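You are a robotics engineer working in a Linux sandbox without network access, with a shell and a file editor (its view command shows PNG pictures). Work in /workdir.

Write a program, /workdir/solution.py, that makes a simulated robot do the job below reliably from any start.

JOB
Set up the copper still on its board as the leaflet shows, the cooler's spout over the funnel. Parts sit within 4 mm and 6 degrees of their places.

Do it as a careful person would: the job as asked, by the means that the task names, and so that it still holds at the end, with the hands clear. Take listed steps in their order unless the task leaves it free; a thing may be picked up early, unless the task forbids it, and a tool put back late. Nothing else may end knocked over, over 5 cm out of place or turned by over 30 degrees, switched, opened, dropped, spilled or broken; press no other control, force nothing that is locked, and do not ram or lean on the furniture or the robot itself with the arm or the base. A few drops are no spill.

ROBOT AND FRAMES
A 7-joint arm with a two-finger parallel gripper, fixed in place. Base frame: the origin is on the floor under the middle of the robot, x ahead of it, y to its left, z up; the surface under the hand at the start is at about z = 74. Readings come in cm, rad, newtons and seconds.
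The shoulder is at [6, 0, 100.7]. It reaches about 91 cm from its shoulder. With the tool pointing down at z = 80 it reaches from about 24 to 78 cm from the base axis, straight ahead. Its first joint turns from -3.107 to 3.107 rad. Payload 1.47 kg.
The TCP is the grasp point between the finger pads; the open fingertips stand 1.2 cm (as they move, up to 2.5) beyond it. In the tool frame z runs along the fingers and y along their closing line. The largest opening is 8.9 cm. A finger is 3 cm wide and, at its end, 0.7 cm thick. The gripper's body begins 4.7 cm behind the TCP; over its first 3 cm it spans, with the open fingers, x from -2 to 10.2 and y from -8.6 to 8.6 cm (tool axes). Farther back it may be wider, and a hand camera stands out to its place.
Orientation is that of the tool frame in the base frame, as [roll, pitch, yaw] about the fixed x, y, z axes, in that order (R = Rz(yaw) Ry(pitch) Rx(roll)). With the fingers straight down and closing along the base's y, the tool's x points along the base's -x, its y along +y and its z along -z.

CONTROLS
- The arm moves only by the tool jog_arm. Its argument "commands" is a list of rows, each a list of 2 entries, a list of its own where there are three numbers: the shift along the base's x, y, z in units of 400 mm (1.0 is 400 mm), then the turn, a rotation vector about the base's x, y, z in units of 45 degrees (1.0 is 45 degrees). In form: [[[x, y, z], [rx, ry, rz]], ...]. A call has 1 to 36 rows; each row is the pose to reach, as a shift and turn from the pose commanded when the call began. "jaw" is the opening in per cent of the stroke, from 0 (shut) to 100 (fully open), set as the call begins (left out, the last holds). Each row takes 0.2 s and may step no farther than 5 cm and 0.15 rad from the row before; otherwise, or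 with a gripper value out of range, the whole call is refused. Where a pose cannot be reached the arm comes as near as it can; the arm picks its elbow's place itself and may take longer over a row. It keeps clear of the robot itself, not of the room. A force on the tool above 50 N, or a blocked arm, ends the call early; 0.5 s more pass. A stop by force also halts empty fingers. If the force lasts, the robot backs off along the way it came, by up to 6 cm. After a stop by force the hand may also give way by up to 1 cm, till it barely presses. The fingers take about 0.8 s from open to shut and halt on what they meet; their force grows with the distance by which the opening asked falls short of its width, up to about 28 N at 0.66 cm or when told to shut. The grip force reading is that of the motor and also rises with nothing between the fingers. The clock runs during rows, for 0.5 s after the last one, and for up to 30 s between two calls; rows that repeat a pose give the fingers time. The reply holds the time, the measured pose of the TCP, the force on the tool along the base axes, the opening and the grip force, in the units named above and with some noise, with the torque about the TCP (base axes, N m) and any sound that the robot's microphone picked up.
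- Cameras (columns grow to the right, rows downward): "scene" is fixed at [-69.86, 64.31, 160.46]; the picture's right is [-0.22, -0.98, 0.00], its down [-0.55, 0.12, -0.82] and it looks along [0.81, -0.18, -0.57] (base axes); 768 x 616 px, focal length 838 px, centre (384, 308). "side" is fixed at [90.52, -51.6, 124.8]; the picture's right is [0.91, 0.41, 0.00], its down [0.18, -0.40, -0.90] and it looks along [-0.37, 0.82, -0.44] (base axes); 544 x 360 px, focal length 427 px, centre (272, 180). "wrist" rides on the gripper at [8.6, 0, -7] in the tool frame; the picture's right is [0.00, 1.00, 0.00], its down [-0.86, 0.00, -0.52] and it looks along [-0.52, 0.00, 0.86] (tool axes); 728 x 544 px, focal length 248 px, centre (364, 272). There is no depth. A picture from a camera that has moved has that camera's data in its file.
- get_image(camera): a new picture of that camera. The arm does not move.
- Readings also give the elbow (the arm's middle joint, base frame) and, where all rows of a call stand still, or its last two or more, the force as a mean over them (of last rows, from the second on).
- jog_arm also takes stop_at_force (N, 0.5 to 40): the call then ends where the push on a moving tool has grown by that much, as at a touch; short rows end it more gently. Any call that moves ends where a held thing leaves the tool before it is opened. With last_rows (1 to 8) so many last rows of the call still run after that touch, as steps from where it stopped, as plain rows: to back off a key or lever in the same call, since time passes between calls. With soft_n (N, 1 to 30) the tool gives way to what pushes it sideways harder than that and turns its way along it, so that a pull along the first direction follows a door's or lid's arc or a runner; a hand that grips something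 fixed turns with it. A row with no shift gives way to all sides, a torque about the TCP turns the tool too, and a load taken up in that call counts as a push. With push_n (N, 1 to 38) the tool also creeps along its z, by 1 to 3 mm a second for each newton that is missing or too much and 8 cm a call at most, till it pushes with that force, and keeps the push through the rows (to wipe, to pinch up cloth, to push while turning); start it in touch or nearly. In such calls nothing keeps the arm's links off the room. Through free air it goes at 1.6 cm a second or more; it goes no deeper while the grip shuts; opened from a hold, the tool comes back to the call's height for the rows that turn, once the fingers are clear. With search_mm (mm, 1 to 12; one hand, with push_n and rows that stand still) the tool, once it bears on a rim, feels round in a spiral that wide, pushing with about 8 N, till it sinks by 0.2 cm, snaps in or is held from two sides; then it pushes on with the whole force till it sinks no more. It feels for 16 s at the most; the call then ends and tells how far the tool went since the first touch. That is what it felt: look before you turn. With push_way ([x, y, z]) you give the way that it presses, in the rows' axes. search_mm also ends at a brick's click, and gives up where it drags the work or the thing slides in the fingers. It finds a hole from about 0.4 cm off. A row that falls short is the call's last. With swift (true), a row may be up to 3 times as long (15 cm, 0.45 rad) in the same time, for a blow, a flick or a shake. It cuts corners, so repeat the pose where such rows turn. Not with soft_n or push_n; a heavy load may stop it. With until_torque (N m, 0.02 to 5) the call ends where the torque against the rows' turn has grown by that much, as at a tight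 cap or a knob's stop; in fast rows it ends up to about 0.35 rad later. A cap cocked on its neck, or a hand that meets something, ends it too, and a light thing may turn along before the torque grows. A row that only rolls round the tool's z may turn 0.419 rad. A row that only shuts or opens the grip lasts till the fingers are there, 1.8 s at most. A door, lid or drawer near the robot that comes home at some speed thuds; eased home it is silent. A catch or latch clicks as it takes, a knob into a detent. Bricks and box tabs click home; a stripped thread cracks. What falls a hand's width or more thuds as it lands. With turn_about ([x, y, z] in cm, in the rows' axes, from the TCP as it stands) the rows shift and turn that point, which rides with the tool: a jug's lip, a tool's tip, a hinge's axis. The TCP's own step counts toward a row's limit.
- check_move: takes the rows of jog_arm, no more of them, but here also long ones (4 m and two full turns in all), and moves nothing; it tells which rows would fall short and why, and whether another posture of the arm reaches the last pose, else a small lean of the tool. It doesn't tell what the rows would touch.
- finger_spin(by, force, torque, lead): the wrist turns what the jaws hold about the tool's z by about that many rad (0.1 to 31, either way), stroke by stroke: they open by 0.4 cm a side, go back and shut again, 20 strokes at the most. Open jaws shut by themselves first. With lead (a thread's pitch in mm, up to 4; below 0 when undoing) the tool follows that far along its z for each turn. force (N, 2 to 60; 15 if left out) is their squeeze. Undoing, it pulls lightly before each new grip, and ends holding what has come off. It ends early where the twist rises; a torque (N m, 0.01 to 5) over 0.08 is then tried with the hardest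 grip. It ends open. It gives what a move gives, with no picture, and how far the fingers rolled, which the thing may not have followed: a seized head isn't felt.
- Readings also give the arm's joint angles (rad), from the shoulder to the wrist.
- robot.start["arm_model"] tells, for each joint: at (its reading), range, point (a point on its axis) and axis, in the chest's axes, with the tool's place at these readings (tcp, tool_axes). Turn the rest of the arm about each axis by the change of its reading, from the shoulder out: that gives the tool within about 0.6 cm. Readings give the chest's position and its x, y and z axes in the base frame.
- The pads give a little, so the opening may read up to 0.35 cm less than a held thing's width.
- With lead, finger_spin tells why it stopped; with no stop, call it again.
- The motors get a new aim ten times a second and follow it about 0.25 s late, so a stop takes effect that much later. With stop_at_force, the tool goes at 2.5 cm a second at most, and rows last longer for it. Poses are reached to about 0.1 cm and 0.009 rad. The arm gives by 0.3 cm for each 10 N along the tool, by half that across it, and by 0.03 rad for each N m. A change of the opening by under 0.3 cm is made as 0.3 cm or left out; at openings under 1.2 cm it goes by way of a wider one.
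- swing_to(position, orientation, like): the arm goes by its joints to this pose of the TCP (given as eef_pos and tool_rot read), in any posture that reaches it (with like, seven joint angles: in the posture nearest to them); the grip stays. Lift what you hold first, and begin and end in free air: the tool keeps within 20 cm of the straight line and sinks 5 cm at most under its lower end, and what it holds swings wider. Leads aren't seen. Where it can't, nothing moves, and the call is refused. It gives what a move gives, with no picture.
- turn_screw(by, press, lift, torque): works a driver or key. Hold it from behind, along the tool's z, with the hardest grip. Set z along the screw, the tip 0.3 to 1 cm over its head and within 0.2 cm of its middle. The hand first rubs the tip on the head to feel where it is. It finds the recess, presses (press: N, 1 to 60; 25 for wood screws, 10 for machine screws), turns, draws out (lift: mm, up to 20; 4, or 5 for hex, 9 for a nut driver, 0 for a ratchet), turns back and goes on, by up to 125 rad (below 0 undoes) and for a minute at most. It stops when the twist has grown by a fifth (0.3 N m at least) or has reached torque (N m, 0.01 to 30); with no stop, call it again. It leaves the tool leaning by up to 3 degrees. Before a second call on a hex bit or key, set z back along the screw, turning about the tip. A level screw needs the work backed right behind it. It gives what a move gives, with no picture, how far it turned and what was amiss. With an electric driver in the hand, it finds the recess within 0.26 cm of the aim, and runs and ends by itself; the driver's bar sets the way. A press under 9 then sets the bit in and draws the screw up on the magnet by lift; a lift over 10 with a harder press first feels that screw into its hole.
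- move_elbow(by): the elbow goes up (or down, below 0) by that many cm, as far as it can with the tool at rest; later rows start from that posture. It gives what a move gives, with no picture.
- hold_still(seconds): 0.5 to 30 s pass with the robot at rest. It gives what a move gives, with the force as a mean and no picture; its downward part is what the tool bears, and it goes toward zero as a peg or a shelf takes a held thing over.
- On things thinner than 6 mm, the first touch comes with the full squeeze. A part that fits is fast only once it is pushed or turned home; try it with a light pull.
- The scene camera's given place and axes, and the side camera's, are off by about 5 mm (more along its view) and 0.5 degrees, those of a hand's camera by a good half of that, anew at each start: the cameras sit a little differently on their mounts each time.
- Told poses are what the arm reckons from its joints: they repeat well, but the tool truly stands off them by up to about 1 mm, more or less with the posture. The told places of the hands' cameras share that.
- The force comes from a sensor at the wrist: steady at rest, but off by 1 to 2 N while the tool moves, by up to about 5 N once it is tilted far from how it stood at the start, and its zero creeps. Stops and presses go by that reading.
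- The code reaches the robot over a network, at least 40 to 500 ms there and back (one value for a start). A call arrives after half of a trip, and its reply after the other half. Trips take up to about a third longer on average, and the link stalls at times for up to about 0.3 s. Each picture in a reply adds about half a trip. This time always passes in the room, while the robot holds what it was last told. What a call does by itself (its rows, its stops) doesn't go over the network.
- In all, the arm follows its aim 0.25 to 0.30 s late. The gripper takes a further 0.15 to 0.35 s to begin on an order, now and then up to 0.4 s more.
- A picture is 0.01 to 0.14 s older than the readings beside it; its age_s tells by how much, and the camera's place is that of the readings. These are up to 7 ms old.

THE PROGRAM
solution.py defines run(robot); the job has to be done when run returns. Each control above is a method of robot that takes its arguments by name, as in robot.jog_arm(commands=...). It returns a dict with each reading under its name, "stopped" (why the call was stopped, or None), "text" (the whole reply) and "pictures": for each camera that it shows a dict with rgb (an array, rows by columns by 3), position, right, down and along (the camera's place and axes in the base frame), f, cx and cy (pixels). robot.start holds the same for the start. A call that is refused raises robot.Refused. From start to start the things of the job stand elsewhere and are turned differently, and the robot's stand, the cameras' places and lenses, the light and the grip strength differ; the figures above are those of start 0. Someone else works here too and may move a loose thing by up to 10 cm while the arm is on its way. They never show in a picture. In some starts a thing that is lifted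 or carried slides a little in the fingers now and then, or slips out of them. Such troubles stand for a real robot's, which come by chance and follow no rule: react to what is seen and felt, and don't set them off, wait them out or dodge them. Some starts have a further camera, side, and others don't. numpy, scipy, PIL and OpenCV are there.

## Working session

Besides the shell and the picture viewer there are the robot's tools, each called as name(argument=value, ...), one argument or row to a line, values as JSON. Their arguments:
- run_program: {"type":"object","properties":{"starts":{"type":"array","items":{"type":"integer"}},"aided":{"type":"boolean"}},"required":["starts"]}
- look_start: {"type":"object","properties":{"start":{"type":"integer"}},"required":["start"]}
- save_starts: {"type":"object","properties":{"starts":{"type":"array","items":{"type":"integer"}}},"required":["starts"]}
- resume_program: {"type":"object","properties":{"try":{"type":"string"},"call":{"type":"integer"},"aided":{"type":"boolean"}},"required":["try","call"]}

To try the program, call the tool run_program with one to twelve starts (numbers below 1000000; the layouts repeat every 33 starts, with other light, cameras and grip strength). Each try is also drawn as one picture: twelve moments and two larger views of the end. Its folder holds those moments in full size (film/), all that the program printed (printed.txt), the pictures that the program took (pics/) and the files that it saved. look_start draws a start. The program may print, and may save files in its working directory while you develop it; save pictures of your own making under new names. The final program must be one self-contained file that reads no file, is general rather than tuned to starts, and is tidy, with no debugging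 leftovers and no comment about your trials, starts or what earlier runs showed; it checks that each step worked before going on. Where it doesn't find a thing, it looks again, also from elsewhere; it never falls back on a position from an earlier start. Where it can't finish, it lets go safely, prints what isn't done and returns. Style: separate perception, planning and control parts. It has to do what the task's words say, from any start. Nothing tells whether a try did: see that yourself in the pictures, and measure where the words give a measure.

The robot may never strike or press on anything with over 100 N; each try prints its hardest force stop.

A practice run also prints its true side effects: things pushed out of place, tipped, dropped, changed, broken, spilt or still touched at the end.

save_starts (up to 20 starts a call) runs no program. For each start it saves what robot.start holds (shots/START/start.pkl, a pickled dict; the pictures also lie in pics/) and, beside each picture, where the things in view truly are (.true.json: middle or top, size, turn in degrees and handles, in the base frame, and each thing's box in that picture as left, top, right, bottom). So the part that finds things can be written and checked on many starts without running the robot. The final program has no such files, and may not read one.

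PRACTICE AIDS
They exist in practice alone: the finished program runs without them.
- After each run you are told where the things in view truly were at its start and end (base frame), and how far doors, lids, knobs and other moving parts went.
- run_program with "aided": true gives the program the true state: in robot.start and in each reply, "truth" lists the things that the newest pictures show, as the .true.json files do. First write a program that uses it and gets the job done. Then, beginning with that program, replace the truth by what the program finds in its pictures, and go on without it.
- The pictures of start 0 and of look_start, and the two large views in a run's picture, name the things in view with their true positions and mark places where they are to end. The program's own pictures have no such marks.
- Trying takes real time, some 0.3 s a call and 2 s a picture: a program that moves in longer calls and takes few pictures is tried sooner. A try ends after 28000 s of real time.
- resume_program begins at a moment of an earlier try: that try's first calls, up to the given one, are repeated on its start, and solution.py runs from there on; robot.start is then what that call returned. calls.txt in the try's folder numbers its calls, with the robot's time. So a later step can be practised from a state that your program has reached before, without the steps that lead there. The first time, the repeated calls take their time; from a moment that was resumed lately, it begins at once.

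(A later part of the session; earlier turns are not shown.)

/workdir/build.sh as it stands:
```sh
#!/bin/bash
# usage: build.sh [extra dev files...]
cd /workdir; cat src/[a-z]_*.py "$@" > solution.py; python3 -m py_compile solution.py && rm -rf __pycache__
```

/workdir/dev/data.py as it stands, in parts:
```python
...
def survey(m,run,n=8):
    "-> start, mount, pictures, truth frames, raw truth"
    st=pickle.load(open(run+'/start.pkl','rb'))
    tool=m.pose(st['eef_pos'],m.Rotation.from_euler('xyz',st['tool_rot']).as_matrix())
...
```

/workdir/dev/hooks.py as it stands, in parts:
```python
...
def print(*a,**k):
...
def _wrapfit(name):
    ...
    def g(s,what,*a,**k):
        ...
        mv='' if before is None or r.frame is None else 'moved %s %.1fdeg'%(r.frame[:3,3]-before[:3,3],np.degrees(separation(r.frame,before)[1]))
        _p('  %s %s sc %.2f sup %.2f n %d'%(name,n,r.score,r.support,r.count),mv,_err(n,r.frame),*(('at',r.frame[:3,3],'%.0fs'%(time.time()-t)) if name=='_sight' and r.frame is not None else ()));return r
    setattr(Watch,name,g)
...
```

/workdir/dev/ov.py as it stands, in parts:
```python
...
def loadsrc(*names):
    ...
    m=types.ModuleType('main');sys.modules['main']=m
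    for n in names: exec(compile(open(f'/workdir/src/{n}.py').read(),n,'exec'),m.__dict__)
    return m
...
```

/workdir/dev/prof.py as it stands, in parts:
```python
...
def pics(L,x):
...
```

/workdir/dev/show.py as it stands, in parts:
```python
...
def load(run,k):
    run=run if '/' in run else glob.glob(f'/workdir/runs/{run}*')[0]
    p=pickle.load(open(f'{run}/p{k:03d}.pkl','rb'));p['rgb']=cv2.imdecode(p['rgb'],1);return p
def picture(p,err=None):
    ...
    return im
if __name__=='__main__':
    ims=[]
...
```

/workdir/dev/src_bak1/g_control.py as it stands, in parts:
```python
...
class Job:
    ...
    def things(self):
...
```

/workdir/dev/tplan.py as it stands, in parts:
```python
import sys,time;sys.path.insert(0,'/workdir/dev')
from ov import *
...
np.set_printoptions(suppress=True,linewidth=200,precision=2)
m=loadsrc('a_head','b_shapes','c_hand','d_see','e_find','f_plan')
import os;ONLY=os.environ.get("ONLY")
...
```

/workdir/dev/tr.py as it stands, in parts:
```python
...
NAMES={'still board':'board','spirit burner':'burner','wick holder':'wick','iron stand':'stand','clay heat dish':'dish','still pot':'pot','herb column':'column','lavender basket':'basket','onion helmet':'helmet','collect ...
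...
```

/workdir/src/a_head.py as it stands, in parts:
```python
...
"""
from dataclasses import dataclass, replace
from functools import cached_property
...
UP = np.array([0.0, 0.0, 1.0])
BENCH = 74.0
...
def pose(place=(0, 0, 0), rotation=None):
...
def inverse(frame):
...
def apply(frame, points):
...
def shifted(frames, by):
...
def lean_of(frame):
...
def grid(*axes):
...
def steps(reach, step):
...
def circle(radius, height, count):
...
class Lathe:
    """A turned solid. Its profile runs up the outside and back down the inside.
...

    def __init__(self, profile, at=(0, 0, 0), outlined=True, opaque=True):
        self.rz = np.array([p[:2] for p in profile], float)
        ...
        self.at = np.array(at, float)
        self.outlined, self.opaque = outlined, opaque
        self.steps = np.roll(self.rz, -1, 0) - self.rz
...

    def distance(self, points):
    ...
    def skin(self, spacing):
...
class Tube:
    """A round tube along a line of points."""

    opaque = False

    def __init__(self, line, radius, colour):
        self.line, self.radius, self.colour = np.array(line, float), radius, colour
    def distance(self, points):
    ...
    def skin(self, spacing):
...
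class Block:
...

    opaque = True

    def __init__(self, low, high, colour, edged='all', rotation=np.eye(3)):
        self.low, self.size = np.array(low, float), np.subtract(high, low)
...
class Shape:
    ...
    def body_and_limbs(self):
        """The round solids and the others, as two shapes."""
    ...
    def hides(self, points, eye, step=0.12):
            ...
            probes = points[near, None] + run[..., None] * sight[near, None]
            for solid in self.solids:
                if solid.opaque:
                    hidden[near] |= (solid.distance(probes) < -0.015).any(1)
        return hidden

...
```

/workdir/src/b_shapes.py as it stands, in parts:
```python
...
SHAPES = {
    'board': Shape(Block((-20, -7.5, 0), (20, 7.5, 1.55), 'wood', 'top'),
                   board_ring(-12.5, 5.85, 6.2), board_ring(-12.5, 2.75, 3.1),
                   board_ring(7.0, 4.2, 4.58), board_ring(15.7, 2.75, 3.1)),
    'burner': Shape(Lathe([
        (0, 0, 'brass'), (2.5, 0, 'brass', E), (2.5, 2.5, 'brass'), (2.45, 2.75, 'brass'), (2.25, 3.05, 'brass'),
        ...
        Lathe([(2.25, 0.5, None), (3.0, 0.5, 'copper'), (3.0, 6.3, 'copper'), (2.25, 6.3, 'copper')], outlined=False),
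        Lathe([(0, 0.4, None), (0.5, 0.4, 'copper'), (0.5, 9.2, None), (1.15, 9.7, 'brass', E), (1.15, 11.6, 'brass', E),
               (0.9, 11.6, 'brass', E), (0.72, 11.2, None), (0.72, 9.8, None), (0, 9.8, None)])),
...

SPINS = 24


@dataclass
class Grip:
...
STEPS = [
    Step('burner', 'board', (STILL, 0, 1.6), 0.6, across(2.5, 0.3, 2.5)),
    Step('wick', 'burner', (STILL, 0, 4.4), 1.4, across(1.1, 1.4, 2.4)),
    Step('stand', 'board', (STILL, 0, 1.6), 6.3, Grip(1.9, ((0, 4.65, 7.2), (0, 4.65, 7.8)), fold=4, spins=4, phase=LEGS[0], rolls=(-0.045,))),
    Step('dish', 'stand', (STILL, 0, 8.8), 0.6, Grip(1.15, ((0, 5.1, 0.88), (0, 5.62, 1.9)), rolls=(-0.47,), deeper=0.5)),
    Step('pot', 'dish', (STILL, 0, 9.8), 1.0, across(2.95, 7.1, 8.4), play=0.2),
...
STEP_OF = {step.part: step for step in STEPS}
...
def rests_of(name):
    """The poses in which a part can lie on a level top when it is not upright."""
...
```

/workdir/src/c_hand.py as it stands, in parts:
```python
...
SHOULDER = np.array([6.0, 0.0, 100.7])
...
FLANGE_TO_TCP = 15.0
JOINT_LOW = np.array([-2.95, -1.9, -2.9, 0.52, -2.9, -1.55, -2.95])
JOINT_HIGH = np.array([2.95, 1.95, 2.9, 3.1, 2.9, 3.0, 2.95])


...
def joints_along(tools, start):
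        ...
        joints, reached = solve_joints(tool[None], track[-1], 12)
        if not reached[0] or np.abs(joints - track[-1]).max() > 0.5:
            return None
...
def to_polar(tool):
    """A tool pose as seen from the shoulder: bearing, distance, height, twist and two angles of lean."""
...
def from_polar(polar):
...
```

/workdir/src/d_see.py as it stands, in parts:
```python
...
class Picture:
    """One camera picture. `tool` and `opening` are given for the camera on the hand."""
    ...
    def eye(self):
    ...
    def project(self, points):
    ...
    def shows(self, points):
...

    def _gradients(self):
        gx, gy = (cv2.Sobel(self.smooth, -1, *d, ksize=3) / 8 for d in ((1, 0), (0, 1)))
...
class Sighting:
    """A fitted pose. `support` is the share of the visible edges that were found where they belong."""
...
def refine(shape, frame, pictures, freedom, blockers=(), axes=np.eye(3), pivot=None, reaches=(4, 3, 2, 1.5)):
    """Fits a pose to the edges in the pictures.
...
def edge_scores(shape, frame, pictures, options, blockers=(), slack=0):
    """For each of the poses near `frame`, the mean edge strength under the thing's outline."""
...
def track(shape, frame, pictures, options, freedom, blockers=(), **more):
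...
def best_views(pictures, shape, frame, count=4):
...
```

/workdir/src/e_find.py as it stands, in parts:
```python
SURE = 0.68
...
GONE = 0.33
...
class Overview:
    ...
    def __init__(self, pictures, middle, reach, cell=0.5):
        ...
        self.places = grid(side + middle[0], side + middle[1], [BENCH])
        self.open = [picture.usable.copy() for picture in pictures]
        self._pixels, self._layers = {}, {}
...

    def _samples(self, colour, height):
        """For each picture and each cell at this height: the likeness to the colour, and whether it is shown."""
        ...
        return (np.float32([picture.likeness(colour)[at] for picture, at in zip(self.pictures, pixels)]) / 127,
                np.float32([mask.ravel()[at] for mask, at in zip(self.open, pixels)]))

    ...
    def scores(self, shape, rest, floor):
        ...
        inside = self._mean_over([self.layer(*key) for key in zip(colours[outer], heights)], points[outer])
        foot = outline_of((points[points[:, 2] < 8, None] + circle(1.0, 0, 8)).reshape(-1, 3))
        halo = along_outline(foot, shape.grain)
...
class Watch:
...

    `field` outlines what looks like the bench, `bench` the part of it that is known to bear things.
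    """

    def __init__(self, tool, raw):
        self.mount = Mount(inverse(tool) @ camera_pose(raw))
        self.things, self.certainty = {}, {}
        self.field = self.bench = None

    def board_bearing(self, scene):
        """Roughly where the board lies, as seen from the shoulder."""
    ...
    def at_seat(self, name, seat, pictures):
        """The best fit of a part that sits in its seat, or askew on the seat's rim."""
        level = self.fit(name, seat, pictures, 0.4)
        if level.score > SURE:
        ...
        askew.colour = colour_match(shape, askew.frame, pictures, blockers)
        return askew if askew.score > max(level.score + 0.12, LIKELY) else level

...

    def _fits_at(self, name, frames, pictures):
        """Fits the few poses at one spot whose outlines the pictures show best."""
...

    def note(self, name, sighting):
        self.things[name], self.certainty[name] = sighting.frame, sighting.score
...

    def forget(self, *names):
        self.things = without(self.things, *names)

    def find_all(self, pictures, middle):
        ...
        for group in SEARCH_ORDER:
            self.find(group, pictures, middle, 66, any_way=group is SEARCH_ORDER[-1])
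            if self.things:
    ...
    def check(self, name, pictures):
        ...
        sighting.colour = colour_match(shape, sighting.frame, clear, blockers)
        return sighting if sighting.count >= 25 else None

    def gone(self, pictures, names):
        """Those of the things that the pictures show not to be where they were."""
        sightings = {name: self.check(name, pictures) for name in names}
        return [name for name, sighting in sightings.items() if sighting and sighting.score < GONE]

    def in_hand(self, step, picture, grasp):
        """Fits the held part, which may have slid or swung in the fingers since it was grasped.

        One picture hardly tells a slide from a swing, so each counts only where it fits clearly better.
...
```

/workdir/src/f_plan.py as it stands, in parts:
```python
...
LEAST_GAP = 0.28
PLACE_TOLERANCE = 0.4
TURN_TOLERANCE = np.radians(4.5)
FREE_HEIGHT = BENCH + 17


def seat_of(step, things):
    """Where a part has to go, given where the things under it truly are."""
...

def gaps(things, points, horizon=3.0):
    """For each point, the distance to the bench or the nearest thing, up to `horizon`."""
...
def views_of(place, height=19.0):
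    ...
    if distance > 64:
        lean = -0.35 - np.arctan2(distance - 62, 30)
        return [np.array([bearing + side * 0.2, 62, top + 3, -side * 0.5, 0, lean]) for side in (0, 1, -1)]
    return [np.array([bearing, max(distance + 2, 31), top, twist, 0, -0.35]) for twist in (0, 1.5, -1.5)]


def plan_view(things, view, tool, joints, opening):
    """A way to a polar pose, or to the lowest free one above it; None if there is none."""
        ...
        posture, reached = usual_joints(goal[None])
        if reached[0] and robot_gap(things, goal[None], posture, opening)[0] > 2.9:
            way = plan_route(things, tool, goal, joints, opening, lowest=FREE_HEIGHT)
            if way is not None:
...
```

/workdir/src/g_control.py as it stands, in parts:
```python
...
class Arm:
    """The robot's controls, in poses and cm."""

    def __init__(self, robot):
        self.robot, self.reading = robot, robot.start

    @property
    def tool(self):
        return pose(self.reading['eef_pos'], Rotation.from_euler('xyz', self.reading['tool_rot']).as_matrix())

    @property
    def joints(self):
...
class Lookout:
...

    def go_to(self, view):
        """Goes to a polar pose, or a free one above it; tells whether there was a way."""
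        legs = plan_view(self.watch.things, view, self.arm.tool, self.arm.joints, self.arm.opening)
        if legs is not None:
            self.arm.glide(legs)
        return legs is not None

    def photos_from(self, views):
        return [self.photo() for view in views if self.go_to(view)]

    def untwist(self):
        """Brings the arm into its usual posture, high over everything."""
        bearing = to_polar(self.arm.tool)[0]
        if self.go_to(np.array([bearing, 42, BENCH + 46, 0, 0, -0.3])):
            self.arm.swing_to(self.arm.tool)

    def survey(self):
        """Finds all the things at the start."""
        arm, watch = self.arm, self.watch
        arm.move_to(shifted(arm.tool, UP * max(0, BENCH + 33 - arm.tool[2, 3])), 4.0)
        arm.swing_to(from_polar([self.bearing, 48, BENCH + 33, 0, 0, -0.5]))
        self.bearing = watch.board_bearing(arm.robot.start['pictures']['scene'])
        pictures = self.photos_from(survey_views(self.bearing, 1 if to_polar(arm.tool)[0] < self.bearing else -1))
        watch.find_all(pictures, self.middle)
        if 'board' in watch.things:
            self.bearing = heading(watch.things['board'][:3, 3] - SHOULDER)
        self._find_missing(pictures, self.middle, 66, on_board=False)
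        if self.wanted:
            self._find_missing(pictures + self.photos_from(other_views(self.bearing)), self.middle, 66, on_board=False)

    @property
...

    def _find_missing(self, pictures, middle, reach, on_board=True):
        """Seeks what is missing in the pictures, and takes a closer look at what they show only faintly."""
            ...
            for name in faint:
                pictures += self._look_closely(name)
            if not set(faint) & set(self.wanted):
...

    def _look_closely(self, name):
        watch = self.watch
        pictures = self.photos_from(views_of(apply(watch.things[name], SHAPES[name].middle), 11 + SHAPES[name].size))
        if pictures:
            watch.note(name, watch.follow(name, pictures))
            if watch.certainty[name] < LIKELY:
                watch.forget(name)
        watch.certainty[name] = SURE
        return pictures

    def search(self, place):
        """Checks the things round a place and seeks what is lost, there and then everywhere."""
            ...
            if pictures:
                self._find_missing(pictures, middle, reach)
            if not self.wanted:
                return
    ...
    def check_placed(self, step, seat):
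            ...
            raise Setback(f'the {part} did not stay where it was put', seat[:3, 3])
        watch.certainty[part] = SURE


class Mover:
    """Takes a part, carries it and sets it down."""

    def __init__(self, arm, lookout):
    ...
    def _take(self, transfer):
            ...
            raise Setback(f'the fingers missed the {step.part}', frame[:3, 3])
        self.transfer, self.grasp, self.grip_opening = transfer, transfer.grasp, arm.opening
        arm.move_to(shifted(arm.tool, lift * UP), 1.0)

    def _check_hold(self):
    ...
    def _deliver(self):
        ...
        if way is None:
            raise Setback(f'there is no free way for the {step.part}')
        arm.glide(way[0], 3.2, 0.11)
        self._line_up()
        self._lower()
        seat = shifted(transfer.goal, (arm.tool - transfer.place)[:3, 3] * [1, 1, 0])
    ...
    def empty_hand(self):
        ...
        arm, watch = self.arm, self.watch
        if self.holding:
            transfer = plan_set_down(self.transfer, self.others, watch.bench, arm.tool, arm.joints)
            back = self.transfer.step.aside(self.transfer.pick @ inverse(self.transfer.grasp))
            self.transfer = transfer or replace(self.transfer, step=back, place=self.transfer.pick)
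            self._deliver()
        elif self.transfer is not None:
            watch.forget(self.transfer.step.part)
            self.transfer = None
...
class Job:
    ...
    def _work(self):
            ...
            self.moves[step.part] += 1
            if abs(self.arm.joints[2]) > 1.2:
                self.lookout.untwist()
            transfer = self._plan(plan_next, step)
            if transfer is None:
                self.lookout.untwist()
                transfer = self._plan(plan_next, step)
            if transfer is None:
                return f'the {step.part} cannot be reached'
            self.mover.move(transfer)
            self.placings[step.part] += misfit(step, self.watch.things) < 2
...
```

View /tmp/a.png

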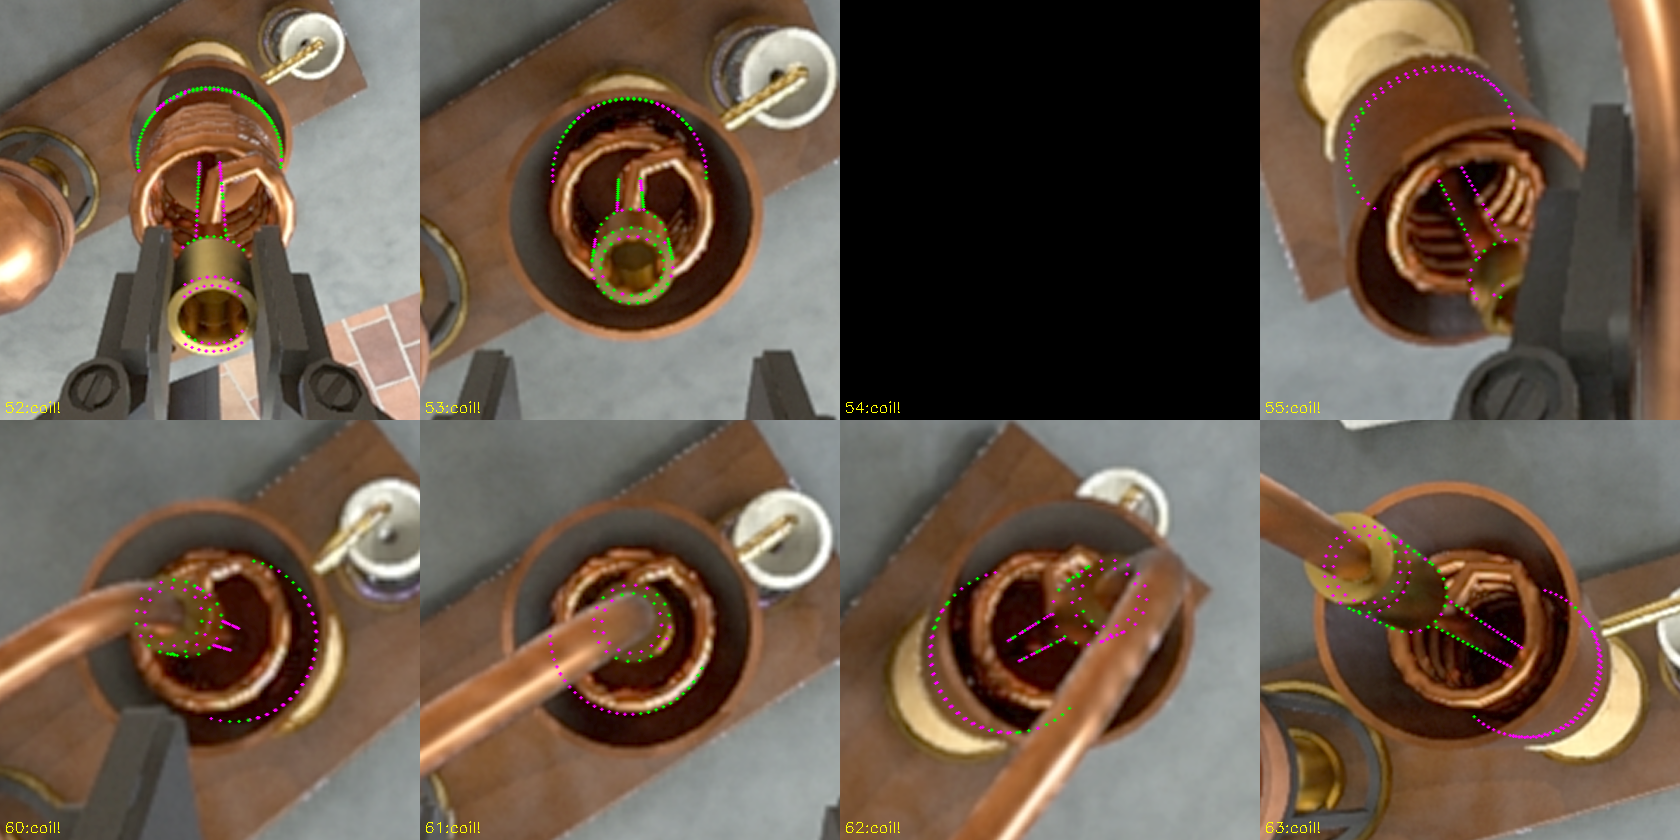

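```bash
cd /workdir; cp -r src dev/src_bak2; cat > /tmp/ed.py <<'E'
import re
def sub(f,a,b,n=1):
    p='/workdir/src/'+f+'.py';s=open(p).read()
    assert s.count(a)>=1,(f,a[:60])
    assert n==0 or s.count(a)==n,(f,a[:60],s.count(a))
    open(p,'w').write(s.replace(a,b))
def cut(f,a,b,new=''):
    "replace from the start of a up to (not incl.) b"
    p='/workdir/src/'+f+'.py';s=open(p).read();i=s.index(a);j=s.index(b,i) if b else len(s)
    open(p,'w').write(s[:i]+new+s[j:]);return s[i:j]
E
cp /tmp/ed.py dev/ed.py; cat > /tmp/e1.py <<'E'
import sys;sys.path.insert(0,'/workdir/dev')
from ed import *
sub('a_head',"from dataclasses import","from copy import copy\nfrom dataclasses import")
sub('a_head','''    """A round tube along a line of points."""

    opaque = False

''','''    """A round tube along a line of points."""

''')
sub('a_head','''    opaque = True

''','')
sub('a_head',"outlined=True, opaque=True)","outlined=True)")
sub('a_head',"self.outlined, self.opaque = outlined, opaque","self.outlined = outlined")
sub('a_head','''            for solid in self.solids:
                if solid.opaque:
                    hidden[near] |= (solid.distance(probes) < -0.015).any(1)
''','''            hidden[near] = (self.distance(probes) < -0.015).any(1)
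''')
sub('b_shapes',"Lathe([(0, 0.4, None), (0.5, 0.4, 'copper'), (0.5, 9.2, None)","Lathe([(0, 6.3, None), (0.5, 6.3, 'copper'), (0.5, 9.2, None)")
# seats belong to the description of the job
blk=cut('f_plan','def seat_of','def gaps(')
sub('f_plan',"PLACE_TOLERANCE = 0.4\nTURN_TOLERANCE = np.radians(4.5)\n","")
sub('b_shapes',"SPINS = 24\n","SPINS = 24\nPLACE_TOLERANCE = 0.4\nTURN_TOLERANCE = np.radians(4.5)\n")
open('/workdir/src/b_shapes.py','a').write('\n\n'+blk.rstrip()+'\n')

sub('d_see','''    def _gradients(self):''','''    def leaving_out(self, things):
        """The picture without the pixels that show these things; of the board and the rack, only their round parts."""
        rest = copy(self)
        rest.usable = self.usable.copy()
        for name, frame in things.items():
            shape = SHAPES[name].body_and_limbs[0] if name == 'board' else SHAPES[name]
            points = apply(frame, shape.skin(0.6)[0])
            points = points[self.shows(points)]
            radii = (2.0 if name == 'leaflet' else 0.5) * self.focal / apply(inverse(self.frame), points)[:, 2]
            for (u, v), radius in zip(self.project(points), radii):
                cv2.circle(rest.usable, (round(u), round(v)), round(float(np.clip(radius, 1, 30))), 0, -1)
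        return rest

    def _gradients(self):''')
sub('d_see','these things; of the board and the rack, only their round parts.','these things; of the board, only its rings are left out.')

cut('e_find','        self.open = [picture.usable','    def _samples','''        self.unexplained = pictures
        self._pixels, self._layers = {}, {}

    def explain(self, things):
        """Leaves out the pixels that show things that are known."""
        self.unexplained = [picture.leaving_out(without(things, 'rack')) for picture in self.unexplained]
        self._layers = {}

''')
sub('e_find',"np.float32([mask.ravel()[at] for mask, at in zip(self.open, pixels)])","np.float32([picture.usable.ravel()[at] for picture, at in zip(self.unexplained, pixels)])")
sub('e_find','''        foot = outline_of(''','''        if floor > 1:
            inside -= 0.7 * self._mean_over([self.layer('wood', height) for height in heights], points[outer])
        foot = outline_of(''')
sub('e_find','''    `field` outlines what looks like the bench, `bench` the part of it that is known to bear things.
''','''    `field` outlines what looks like the bench, `bench` the part of it that is known to bear things.
    `brought` names the parts that have been taken to their seats, `dim` those that show poorly there.
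''')
sub('e_find','''        self.field = self.bench = None
''','''        self.field = self.bench = None
        self.brought, self.dim = set(), set()
''')
cut('e_find','    def _fits_at','    def note(','''    def vouch(self, name, sighting, pictures):
        """Takes from a loose part's sighting the support and the colour that it owes to other things."""
        if name in STEP_OF and name != 'pipe':
            shape, frame = SHAPES[name], sighting.frame
            rests = [picture.leaving_out(without(self.things, name, 'rack')) for picture in best_views(pictures, shape, frame)]
            own = refine(shape, frame, rests, np.zeros(6), blockers_of(self.things, name, frame), reaches=(1.5,))
            sighting.support = min(sighting.support, 0.08 + own.support * min(1, own.count / (0.4 * sighting.count + 1)))
            if over('board', self.things, apply(frame, shape.middle[None]))[0]:
                sighting.colour = min(sighting.colour, 0.2)
        return sighting

    def _fits_at(self, name, frames, pictures):
        """Fits the few poses at one spot whose outlines the pictures show best."""
        shape = SHAPES[name]
        reach = max(1.2, 0.13 * shape.size)
        if name == 'leaflet':
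            frames = [frame for frame in frames if frame[:3, 1] @ (frame[:3, 3] - SHOULDER) > 0]
        if len(frames) > 3:
            pictures, shifts = best_views(pictures, shape, frames[0]), grid(*[steps(reach, reach / 4)] * 2, [0])
            frames = sorted(frames[:60], key=lambda frame: -edge_scores(shape, frame, pictures, shifted(frame, shifts), slack=1).max())
        return [self.fit(name, frame, pictures, reach) for frame in frames[:3]]

    def seek(self, name, overview, rests, on_board):
        """The best sighting of a thing in any of these rests, either on the board or anywhere beside it."""
        shape, places = SHAPES[name], overview.places
        floors = np.where(on_board, 1.55, 0.4 * over('rack', self.things, places))
        floors[(over('board', self.things, places) != on_board) | ~in_range(places, 0.6 * shape.size)
               | (depth_in(self.field, places) < -1)] = np.nan
        best, top = Sighting(), -1
        for score, frames in overview.spots(shape, all_yaws(name, rests), floors, 5):
            top = max(top, score)
            if score < top - (0.05 if best.score > SURE else 0.3):
                break
            for sighting in self._fits_at(name, frames, overview.pictures):
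                if sighting.score > best.score and self.is_free(name, sighting.frame):
                    best = max(best, self.vouch(name, sighting, overview.pictures), key=lambda each: each.score)
        return best

    def _sight(self, name, overview, any_way):
        """The best sighting of a thing: as it usually stands, or else, with `any_way`, tipped over or on the board."""
        if name != 'pipe':
            best = self.seek(name, overview, [pose(0.4 * UP * (name == 'cradle'))], False)
        else:
            best = self.fit(name, self.things['cradle'], overview.pictures) if 'cradle' in self.things else Sighting()
        if any_way and name in STEP_OF:
            ways = [(rests_of(name), False)] + [([np.eye(4)], True), (rests_of(name), True)] * bool(self.brought)
            for rests, on_board in ways:
                if best.score < SURE:
                    other = self.seek(name, overview, rests, on_board)
                    best = other if other.score > best.score + 0.04 else best
        return best

    def find(self, names, pictures, middle, reach, any_way=True):
        """Seeks these things in their seats and round a place, and notes those that it finds."""
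        overview = Overview(pictures, middle, reach, 0.5 if min(SHAPES[name].size for name in names) < 5 else 1.0)
        self.forget(*names)
        overview.explain(self.things)
        for name in sorted(names, key=lambda name: STEPS.index(STEP_OF[name]) if name in self.brought else -1):
            seated = Sighting()
            if name in self.brought and {'board', *STEP_OF[name].bases} <= set(self.things):
                seated = self.at_seat(name, seat_of(STEP_OF[name], self.things), pictures)
            best = seated if seated.score > SURE else self._sight(name, overview, any_way)
            if seated.score > max(best.score - 0.2, GONE + 0.05):
                self.things[name], self.certainty[name] = seated.frame, SURE
                self.dim |= {name} if seated.score < SURE else set()
            elif best.score > LIKELY - 0.12 * (not any_way):
                self.note(name, best)
            if name in self.things and name != 'cradle':
                overview.explain({name: self.things[name]})

''')
cut('e_find','    def gone(','    def in_hand','''    def gone(self, pictures, names):
        """Those of the things that the pictures show not to be where they were, and that bear no part that still is."""
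        sightings = {name: self.check(name, pictures) for name in names}
        gone = [name for name, sighting in sightings.items() if sighting and sighting.score < GONE - 0.18 * (name in self.dim)]
        borne = [step for step in STEPS if sightings.get(step.part) and step.part not in gone and misfit(step, self.things) < 2]
        return [name for name in gone if not any(name in step.bases for step in borne)]

''')
sub('c_hand',"JOINT_LOW = np.array([-2.95, -1.9, -2.9, 0.52, -2.9, -1.55, -2.95])\nJOINT_HIGH = np.array([2.95, 1.95, 2.9, 3.1, 2.9, 3.0, 2.95])",
 "JOINT_LOW = np.array([-2.95, -1.9, -2.9, 0.52, -2.9, -1.55, -2.95])\nJOINT_HIGH = np.array([2.95, 1.95, 2.9, 3.1, 2.9, 3.0, 2.95])\nWRIST_FLIP = 2.0")
sub('c_hand',"np.abs(joints - track[-1]).max() > 0.5:","np.abs(joints - track[-1]).max() > 0.5 or abs(joints[0, 4]) > WRIST_FLIP:")
sub('f_plan','''        lean = -0.35 - np.arctan2(distance - 62, 30)
        return [np.array([bearing + side * 0.2, 62, top + 3, -side * 0.5, 0, lean]) for side in (0, 1, -1)]
''','''        far = min((distance - 64) / 24, 1.0)
        return [np.array([bearing + side * 0.16, 65 + 8 * far, top + 1, -side * 0.6, 0, -0.38 - 0.22 * far]) for side in (0, 1, -1)]
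''')
sub('f_plan',"def plan_view(things, view, tool, joints, opening):","def plan_view(things, view, tool, joints, opening, load=None):")
sub('f_plan',"posture, opening)[0] > 2.9:\n            way = plan_route(things, tool, goal, joints, opening, lowest=FREE_HEIGHT)","posture, opening, load)[0] > 2.9:\n            way = plan_route(things, tool, goal, joints, opening, load, FREE_HEIGHT)")

sub('g_control','''    """The robot's controls, in poses and cm."""

    def __init__(self, robot):
        self.robot, self.reading = robot, robot.start
''','''    """The robot's controls, in poses and cm."""

    def __init__(self, robot):
        self.robot, self.reading = robot, robot.start

    @property
    def twisted(self):
        """Whether the elbow or the wrist has wandered far from the usual posture."""
        return abs(self.joints[2]) > 1.2 or abs(self.joints[4]) > 1.4
''')
cut('g_control','    def go_to(','    def survey(','''    def go_to(self, view):
        """Goes to a polar pose, or a free one above it; tells whether there was a way."""
        legs = plan_view(self.watch.things, view, self.arm.tool, self.arm.joints, self.arm.opening)
        if legs is not None:
            self.arm.glide(legs)
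        return legs is not None

    def photos_from(self, views):
        pictures = []
        for view in views:
            if self.arm.twisted:
                self.untwist()
            if self.go_to(view):
                pictures.append(self.photo())
        return pictures

    def untwist(self, things=None, load=None):
        """Brings the arm into its usual posture, high over everything."""
        arm = self.arm
        high = np.array([to_polar(arm.tool)[0], 42, BENCH + 46 + 8 * (load is not None), 0, 0, -0.3 * (load is None)])
        legs = plan_view(things or self.watch.things, high, arm.tool, arm.joints, arm.opening, load)
        if legs is not None:
            arm.glide(legs)
        else:
            arm.jog(Line(arm.tool, shifted(arm.tool, max(high[2] - arm.tool[2, 3], 1.0) * UP)).sampled(2.0)[1:])
        if arm.tool[2, 3] < high[2] - 14:
            raise Setback('the arm cannot rise')
        arm.swing_to(from_polar(high))

''')
sub('g_control',", 66, on_board=False)",", 66)",2)
cut('g_control','    def _find_missing','            faint = ','''    def _find_missing(self, pictures, middle, reach):
        """Seeks what is missing in the pictures, and takes a closer look at what they show only faintly."""
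        watch = self.watch
        for _ in range(2):
            if watch.missing:
                watch.find(watch.missing, pictures, middle, reach)
''')
sub('g_control',"watch.note(name, watch.follow(name, pictures))","watch.note(name, watch.vouch(name, watch.follow(name, pictures), pictures))")
sub('g_control','''            raise Setback(f'there is no free way for the {step.part}')
        arm.glide(way[0], 3.2, 0.11)
''','''            raise Setback(f'there is no free way for the {step.part}')
        self.watch.brought.add(step.part)
        arm.glide(way[0], 3.2, 0.11)
''')
sub('g_control','''        if self.holding:
            transfer = plan_set_down''','''        if self.holding:
            arm.set_opening(0)
        if self.holding:
            self.grip_opening = arm.opening
            if arm.twisted:
                self.lookout.untwist(self.others, load_points(self.transfer.step.part, self.transfer.grasp))
            transfer = plan_set_down''')
sub('g_control',"if abs(self.arm.joints[2]) > 1.2:\n                self.lookout.untwist()","if self.arm.twisted:\n                self.lookout.untwist()")
sub('g_control','''            if transfer is None:
                return f'the {step.part} cannot be reached'
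''','''            if transfer is None:
                self.moves[step.part] += 2
                place = self.watch.things[step.part][:3, 3]
                self.watch.forget(step.part)
                raise Setback(f'the {step.part} cannot be reached', place)
''')
E
python3 /tmp/e1.py && ./build.sh && cat dev/tplan.py
```

```text
import sys,time;sys.path.insert(0,'/workdir/dev')
from ov import *
from tr import frames
np.set_printoptions(suppress=True,linewidth=200,precision=2)
m=loadsrc('a_head','b_shapes','c_hand','d_see','e_find','f_plan')
import os;ONLY=os.environ.get("ONLY")
for s in map(int,sys.argv[1:]):
    F=frames(m,truth(s).values());F['cradle']=F['pipe'].copy()
    for n in F:
        if m.lean_of(F[n])>0.1: F[n]=m.pose([*F[n][:2,3],74])
    pts=np.array([f[:3,3] for f in F.values()]);bench=m.outline_of((pts[:,None]+m.circle(6,0,8)).reshape(-1,3))
    b=F['board'];az=m.heading(b[:3,3]-m.SHOULDER);tool=m.from_polar([az,48,106,0,0,-.5]);q=m.usual_joints(tool[None])[0][0]
    out=[];T0=time.time()
    def do(tr):
        global tool,q
        F[tr.step.part]=tr.goal;tool=m.backed_off(tr.place,7);q=m.usual_joints(tool[None])[0][0]
        th=np.degrees(np.arccos(-tr.grasp[2,2]))*(1 if tr.grasp[2,0]>-1e-6 else -1)
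        if abs(th)>1 or tr.step.spot is not None: out.append('%s%s:%d'%(tr.step.part[:4],'-ASIDE' if tr.step.spot is not None else '',round(th)))
    for st in m.STEPS[::-1] if not ONLY else []:
        tr=m.plan_early(st,F,bench,tool,q) if st.part in F else None
        if tr: do(tr)
    out.append('(%d)'%(time.time()-T0))
    for st in m.STEPS:
        if ONLY and st.part not in ONLY: F[st.part]=b@m.pose(st.place);continue
        if st.part not in F: out.append(st.part+':absent');F[st.part]=b@m.pose(st.place);continue
        for _ in range(4):
            tr=m.plan_next(st,F,bench,tool,q)
            if tr is None: out.append(st.part+':FAIL');F[st.part]=b@m.pose(st.place);break
            do(tr)
            if tr.step is st: break
    print(s,round(time.time()-T0),' '.join(out),flush=True)
```

```bash
cd /workdir; cat > /tmp/e1.py <<'E'
import sys;sys.path.insert(0,'/workdir/dev')
from ed import *
sub('e_find',"    `brought` names the parts that have been taken to their seats, `dim` those that show poorly there.\n",
 "    `placed` names the parts that have been seen in their seats, `dim` those that show poorly there.\n")
sub('e_find',"self.brought, self.dim = set(), set()","self.placed, self.dim = set(), set()")
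cut('e_find','    def vouch(','    def _fits_at','''    def vouch(self, name, sighting, pictures, seated=False):
        """Takes from a part's sighting the support that it owes to other things; in its seat, to the board's rings."""
        if name not in STEP_OF or name == 'pipe' or (seated and (STEP_OF[name].base != 'board' or 'board' not in self.things)):
            return sighting
        shape, frame = SHAPES[name], sighting.frame
        others = {'board': self.things['board']} if seated else without(self.things, name, 'rack')
        rests = [picture.leaving_out(others) for picture in best_views(pictures, shape, frame)]
        own = refine(shape, frame, rests, np.zeros(6), blockers_of(self.things, name, frame), reaches=(1.5,))
        sighting.support = min(sighting.support, 0.08 + own.support * min(1, own.count / (0.4 * sighting.count + 1)))
        if not seated and over('board', self.things, apply(frame, shape.middle[None]))[0]:
            sighting.colour = min(sighting.colour, 0.2)
        return sighting

''')
sub('e_find',"level = self.fit(name, seat, pictures, 0.4)","level = self.vouch(name, self.fit(name, seat, pictures, 0.4), pictures, True)")
sub('e_find',"        return askew if askew.score > max(","        return askew if self.vouch(name, askew, pictures, True).score > max(")
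sub('e_find',"return sighting if sighting.count >= 25 else None","return self.vouch(name, sighting, clear, True) if sighting.count >= 25 else None")
cut('e_find','    def _sight(','    def note(','''    def _sight(self, name, overview, ways):
        """The best sighting of a thing in its first few ways: upright, tipped over, and both again on the board."""
        if name not in STEP_OF:
            return self.seek(name, overview, [pose(0.4 * UP * (name == 'cradle'))], False)
        if name != 'pipe':
            best = self.seek(name, overview, [np.eye(4)], False)
        else:
            best = self.fit(name, self.things['cradle'], overview.pictures) if 'cradle' in self.things else Sighting()
        for tipped, on_board in ((True, False), (False, True), (True, True))[:ways - 1]:
            if best.score < SURE:
                other = self.seek(name, overview, rests_of(name) if tipped else [np.eye(4)], on_board)
                best = other if other.score > best.score + 0.04 else best
        return best

    def find(self, names, pictures, middle, reach, ways):
        """Seeks these things round a place, with all four ways also in their seats, and notes those that it finds."""
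        overview = Overview(pictures, middle, reach, 0.5 if min(SHAPES[name].size for name in names) < 5 else 1.0)
        self.forget(*names)
        overview.explain(self.things)
        for name in sorted(names, key=lambda name: STEPS.index(STEP_OF[name]) if name in self.placed else -1):
            best = Sighting()
            if ways == 4 and name in STEP_OF and {'board', *STEP_OF[name].bases} <= set(self.things):
                best = self.at_seat(name, seat_of(STEP_OF[name], self.things), pictures)
            elsewhere = self._sight(name, overview, ways) if best.score < SURE else Sighting()
            if name in self.placed and max(elsewhere.score - 0.2, GONE + 0.05) < best.score < SURE:
                self.things[name], self.certainty[name] = best.frame, SURE
                self.dim.add(name)
            elif max(best.score, elsewhere.score) > LIKELY - 0.12 * (ways == 1):
                self.note(name, max(best, elsewhere, key=lambda each: each.score))
            if name in self.things and name != 'cradle':
                overview.explain({name: self.things[name]})

''')
sub('e_find',"any_way=group is SEARCH_ORDER[-1])","1 + (group is SEARCH_ORDER[-1]))")
sub('g_control',"self._find_missing(pictures, self.middle, 66)","self._find_missing(pictures, self.middle, 66, 2)")
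sub('g_control',"other_views(self.bearing)), self.middle, 66)\n","other_views(self.bearing)), self.middle, 66, 4)\n")
sub('g_control',"def _find_missing(self, pictures, middle, reach):","def _find_missing(self, pictures, middle, reach, ways):")
sub('g_control',"watch.find(watch.missing, pictures, middle, reach)","watch.find(watch.missing, pictures, middle, reach, ways)")
sub('g_control',"self._find_missing(pictures, middle, reach)\n","self._find_missing(pictures, middle, reach, 4)\n")
sub('g_control',"        self.watch.brought.add(step.part)\n","")
sub('g_control',"""        watch.certainty[part] = SURE


class Mover""","""        watch.certainty[part] = SURE
        if step.spot is None:
            watch.placed.add(part)


class Mover""")
sub('g_control',"""        self.transfer, self.grasp, self.grip_opening = transfer, transfer.grasp, arm.opening
""","""        self.transfer, self.grasp, self.grip_opening = transfer, transfer.grasp, arm.opening
        self.watch.placed.discard(step.part)
""")
cut('g_control','    def _look_closely','    def search(','''    def _look_closely(self, name):
        watch = self.watch
        pictures = self.photos_from(views_of(apply(watch.things[name], SHAPES[name].middle), 11 + SHAPES[name].size))
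        if pictures:
            watch.note(name, watch.vouch(name, watch.follow(name, pictures), pictures, misfit(STEP_OF[name], watch.things) < 4))
            if watch.certainty[name] < LIKELY:
                watch.forget(name)
        watch.certainty[name] = SURE
        return pictures

''')
E
python3 /tmp/e1.py && ./build.sh && cat > dev/tsearch.py <<'E'
"tsearch.py RUN pics(comma) names(comma) x,y [reach]: replay a search"
from data import *
import time
from show import load
m=loadsrc('a_head','b_shapes','c_hand','d_see','e_find')
def setup(run,ks):
    ps=[load(run,k) for k in ks];p=ps[-1]
    w=m.Watch(np.eye(4),pickle.load(open(glob.glob(f'/workdir/runs/{run}*')[0]+'/start.pkl','rb'))['pictures']['wrist']);w.mount.nominal=p['nominal'];w.mount.error=p['mount']
    w.things=dict(p['things']);w.certainty=dict.fromkeys(w.things,1.);w.bench=p['bench'];w.field=p['field']
    P=[m.Picture(q,w.mount,m.pose(q['tcp'],q['R']),q['opening']) for q in ps]
    T={}
    for q in ps:
        for t in q['truth'] or []: T[tr.NAMES.get(t['name'],t['name'])]=t
    w.placed={s.part for s in m.STEPS if m.misfit(s,w.things)<1.5}
    return w,P,T
def derr(n,f,T):
    if n not in T or f is None: return -1
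    t=T[n];return round(float(np.linalg.norm(m.apply(f,[2.3*(n=='bucket'),0,t['size'][2]/2])-t['centre'])),1)
def wrap(T):
    for fn in ('seek','at_seat'):
        def mk(f,fn):
            def g(w,n,*a):
                t=time.time();r=f(w,n,*a)
                print('  ',fn,n,(len(a[1]),a[2]) if fn=='seek' else '','sc %.2f sup %.2f n %d'%(r.score,r.support,r.count),'err',derr(n,r.frame,T),'' if r.frame is None else ('lean %.0f/%s'%(np.degrees(m.lean_of(r.frame)),T.get(n,{}).get('tilt')),r.frame[:3,3].round(1)),'%.0fs'%(time.time()-t));return r
            return g
        setattr(m.Watch,fn,mk(getattr(m.Watch,fn),fn))
if __name__=='__main__':
    w,P,T=setup(sys.argv[1],list(map(int,sys.argv[2].split(','))));names=sys.argv[3].split(',');wrap(T)
    mid=np.r_[list(map(float,sys.argv[4].split(','))),74]
    print('gone',w.gone(P,w.things),[(n,T[n]['centre'],T[n]['tilt']) for n in names if n in T])
    w.find(names,P,mid,float(sys.argv[5]) if len(sys.argv)>5 else 26,4)
    print({n:(round(w.certainty[n],2),derr(n,w.things[n],T)) for n in names if n in w.things})
E
cd dev; export OMP_NUM_THREADS=1; (python3 tsearch.py 016_start3 9,10,11 burner 48,27;python3 tsearch.py 016_start7 25,26,27 helmet,column 44,-19; python3 tsearch.py 016_start11 61,62,63 coil 70,19) > /tmp/o1 2>&1 & python3 t2.py 016_start10 > /tmp/o2 2>&1; wait; cat /tmp/o1 /tmp/o2
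```

```text
gone [] [('burner', [42.9, 25.6, 76.1], 0)]
   at_seat burner  sc 0.49 sup 0.30 n 197 err 18.5 ('lean 0/0', array([58.1, 36.1, 75.6])) 1s
   seek burner (1, False) sc 0.93 sup 0.72 n 210 err 0.0 ('lean 0/0', array([42.9, 25.6, 74. ])) 0s
{'burner': (0.93, 0.0)}
gone ['helmet'] [('helmet', [43.0, -30.8, 77.7], 0), ('column', [42.3, -20.7, 76.9], 0)]
   seek helmet (1, False) sc 0.28 sup 0.20 n 162 err 10.0 ('lean 0/0', array([ 42.3, -20.8,  74. ])) 1s
   seek helmet (3, False) sc 0.52 sup 0.37 n 63 err 1.3 ('lean 126/0', array([ 41. , -31.4,  79.2])) 5s
   seek helmet (1, True) sc 0.29 sup 0.23 n 17 err 17.1 ('lean 0/0', array([ 58.9, -36.7,  75.6])) 1s
   seek helmet (3, True) sc 0.49 sup 0.43 n 56 err 14.9 ('lean 124/0', array([ 56.4, -26.1,  80.6])) 6s
   at_seat column  sc 0.22 sup 0.30 n 124 err 25.5 ('lean 0/0', array([ 59.2, -12. ,  91. ])) 1s
   seek column (1, False) sc 0.99 sup 0.78 n 239 err 0.1 ('lean 0/0', array([ 42.4, -20.6,  74. ])) 1s
{'helmet': (0.52, 1.3), 'column': (0.99, 0.1)}
gone ['leaflet'] [('coil', [70.5, 19.5, 91.1], 0)]
   at_seat coil  sc 0.59 sup 0.64 n 117 err 0.1 ('lean 0/0', array([70.5, 19.5, 85.3])) 2s
   seek coil (1, False) sc 0.44 sup 0.37 n 116 err 37.2 ('lean 0/0', array([47.7, -7.5, 74. ])) 3s
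   seek coil (2, False) sc 0.27 sup 0.24 n 123 err 32.9 ('lean 98/0', array([45.1, -4.1, 77.8])) 4s
   seek coil (1, True) sc 0.25 sup 0.19 n 229 err 14.3 ('lean 0/0', array([60.6, 22.9, 75.6])) 4s
   seek coil (2, True) sc 0.44 sup 0.38 n 208 err 15.4 ('lean 89/0', array([59. , 19.6, 78.5])) 10s
{'coil': (0.59, 0.1)}
016_start10
 -> 62s missing [] bad {} [ 0.11 -0.11 -0.76] [0.06 0.12 0.06] boa104 lea69 ped109 dis109 pot89 buc107 sta96 cra98 pip88 hel92 coi88 col99 bur80 bas90 fla91 rac118 fun104 the78 wic83
```

```bash
cd /workdir/dev; python3 show.py 016_start7 25 26 27 28 '25:helmet!:9' '26:helmet!:9' '27:helmet!:9' '28:helmet!:9'; cat > t3.py <<'E'
from tsearch import *
w,P,T=setup('016_start7',[25,26,27]);w.forget('helmet','column')
ov=m.Overview(P,np.array([44,-19,74.]),26);ov.explain(w.things)
F=tr.frames(m,[dict(t,name=[k for k,v in tr.NAMES.items() if v==n][0]) for n,t in T.items() if n in m.STEP_OF])
s=w.fit('helmet',F['helmet'],P);print(s.score,s.support,s.count);s=w.vouch('helmet',s,P);print(s.score,w.is_free('helmet',s.frame))
fl=np.where(m.over('board',w.things,ov.places),np.nan,0.)
for sc,fr in ov.spots(m.SHAPES['helmet'],[np.eye(4)],fl,6): print(sc,fr[0][:3,3])
S=ov.scores(m.SHAPES['helmet'],np.eye(4),0);print(S[np.argmin(np.linalg.norm(ov.places-F['helmet'][:3,3],axis=1))])
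E
OMP_NUM_THREADS=1 python3 t3.py
```

```text
0.844271869862421 0.6615384615384615 65
0.844271869862421 True
0.4736094 [ 42.5 -21.5  74. ]
0.38137323 [23.5 -9.5 74. ]
0.37253588 [ 24.5 -12.5  74. ]
0.36469737 [ 24.5 -20.   74. ]
0.3644407 [ 24.5 -26.5  74. ]
0.34552005 [ 25.  -31.5  74. ]
0.25680664
```

View /tmp/a.png

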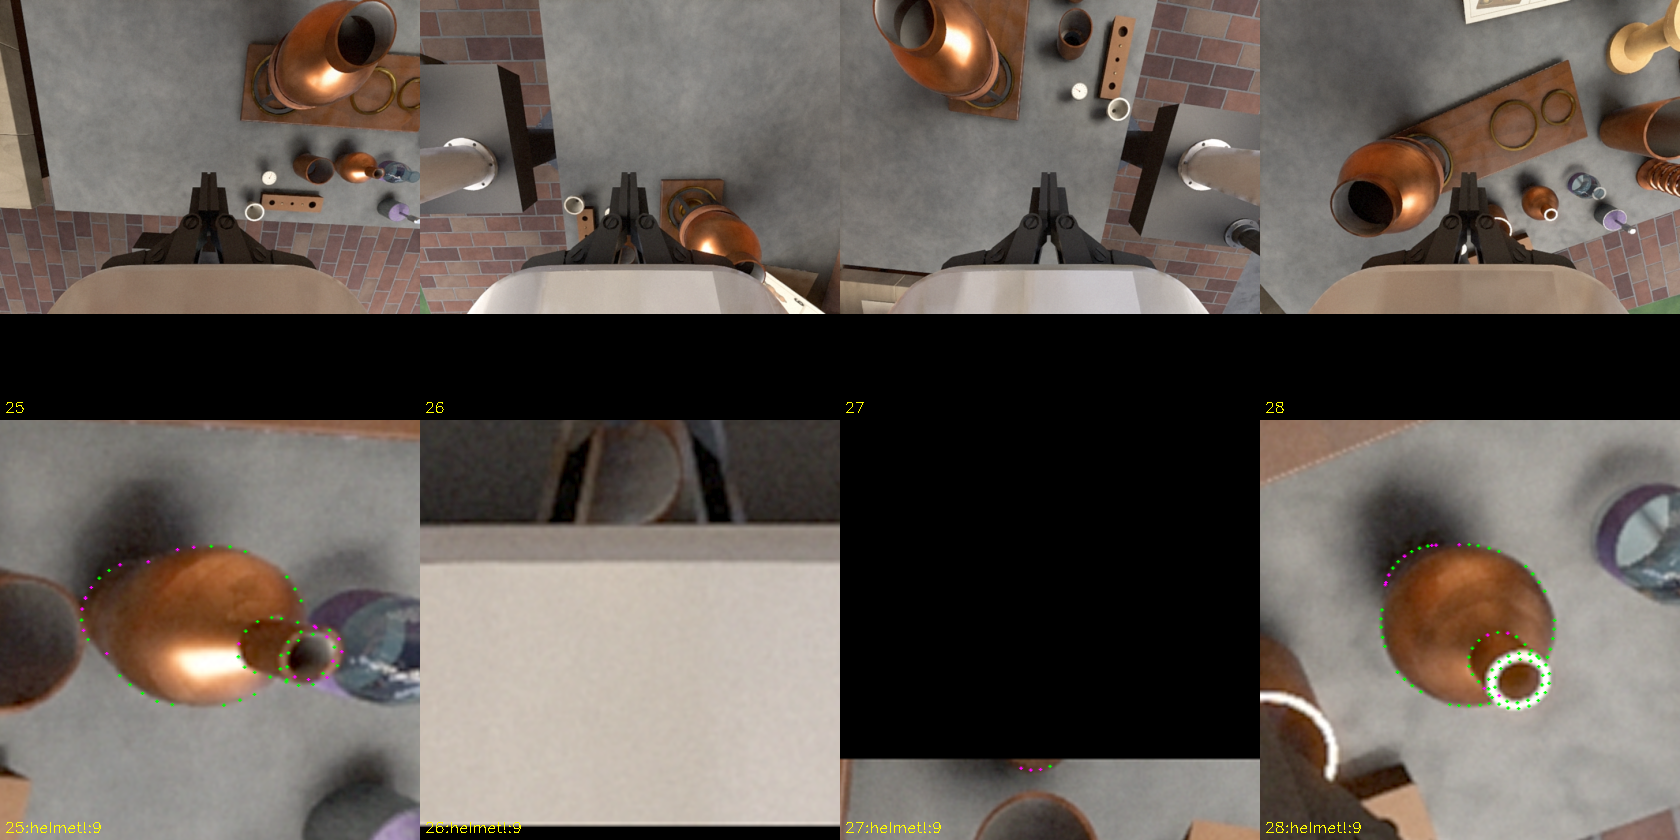

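```bash
cd /workdir; cat > /tmp/e1.py <<'E'
import sys;sys.path.insert(0,'/workdir/dev')
from ed import *
sub('e_find',"self.things, self.certainty = {}, {}","self.things, self.certainty, self.last_seen = {}, {}, {}")
sub('e_find',"""    def forget(self, *names):
""","""    def forget(self, *names):
        self.last_seen.update({name: self.things[name] for name in names if name in self.things})
""")
cut('e_find','    def _sight(','    def find(','''    def _sight(self, name, overview, ways):
        """The best sighting of a thing where it last stood, or in its first few ways: upright, tipped over, and both on the board."""
        last = self.things.get('cradle') if name == 'pipe' else self.last_seen.get(name)
        best = Sighting()
        if last is not None and apply(last, SHAPES[name].skin(1.0)[0])[:, 2].min() < BENCH + 1:
            best = self.vouch(name, self.fit(name, last, overview.pictures, 2.0), overview.pictures)
            best = best if self.is_free(name, best.frame) else Sighting()
        options = [(False, False), (True, False), (False, True), (True, True)][:ways if name in STEP_OF else 1]
        for tipped, on_board in options:
            if (tipped or name != 'pipe') and best.score < SURE + 0.12 * (not tipped and not on_board):
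                other = self.seek(name, overview, rests_of(name) if tipped else [pose(0.4 * UP * (name == 'cradle'))], on_board)
                best = other if other.score > best.score + 0.04 * tipped else best
        return best

''')
cut('g_control','    def _look_closely','    def search(','''    def _look_closely(self, name, ways):
        watch = self.watch
        place = apply(watch.things[name], SHAPES[name].middle)
        pictures = self.photos_from(views_of(place, 11 + SHAPES[name].size))
        if pictures:
            watch.find([name], pictures, place, 2 * SHAPES[name].size + 4, ways)
        watch.certainty[name] = SURE
        return pictures

''')
sub('g_control',"self._look_closely(name)","self._look_closely(name, ways)")
E
python3 /tmp/e1.py && ./build.sh && cd dev && OMP_NUM_THREADS=1 python3 tsearch.py 016_start7 25,26,27 helmet,column 44,-19
```

```text
gone ['helmet'] [('helmet', [43.0, -30.8, 77.7], 0), ('column', [42.3, -20.7, 76.9], 0)]
   at_seat column  sc 0.22 sup 0.30 n 124 err 25.5 ('lean 0/0', array([ 59.2, -12. ,  91. ])) 0s
   seek column (1, False) sc 0.99 sup 0.78 n 239 err 0.1 ('lean 0/0', array([ 42.4, -20.6,  74. ])) 0s
{'helmet': (0.87, 0.1), 'column': (0.99, 0.1)}
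```

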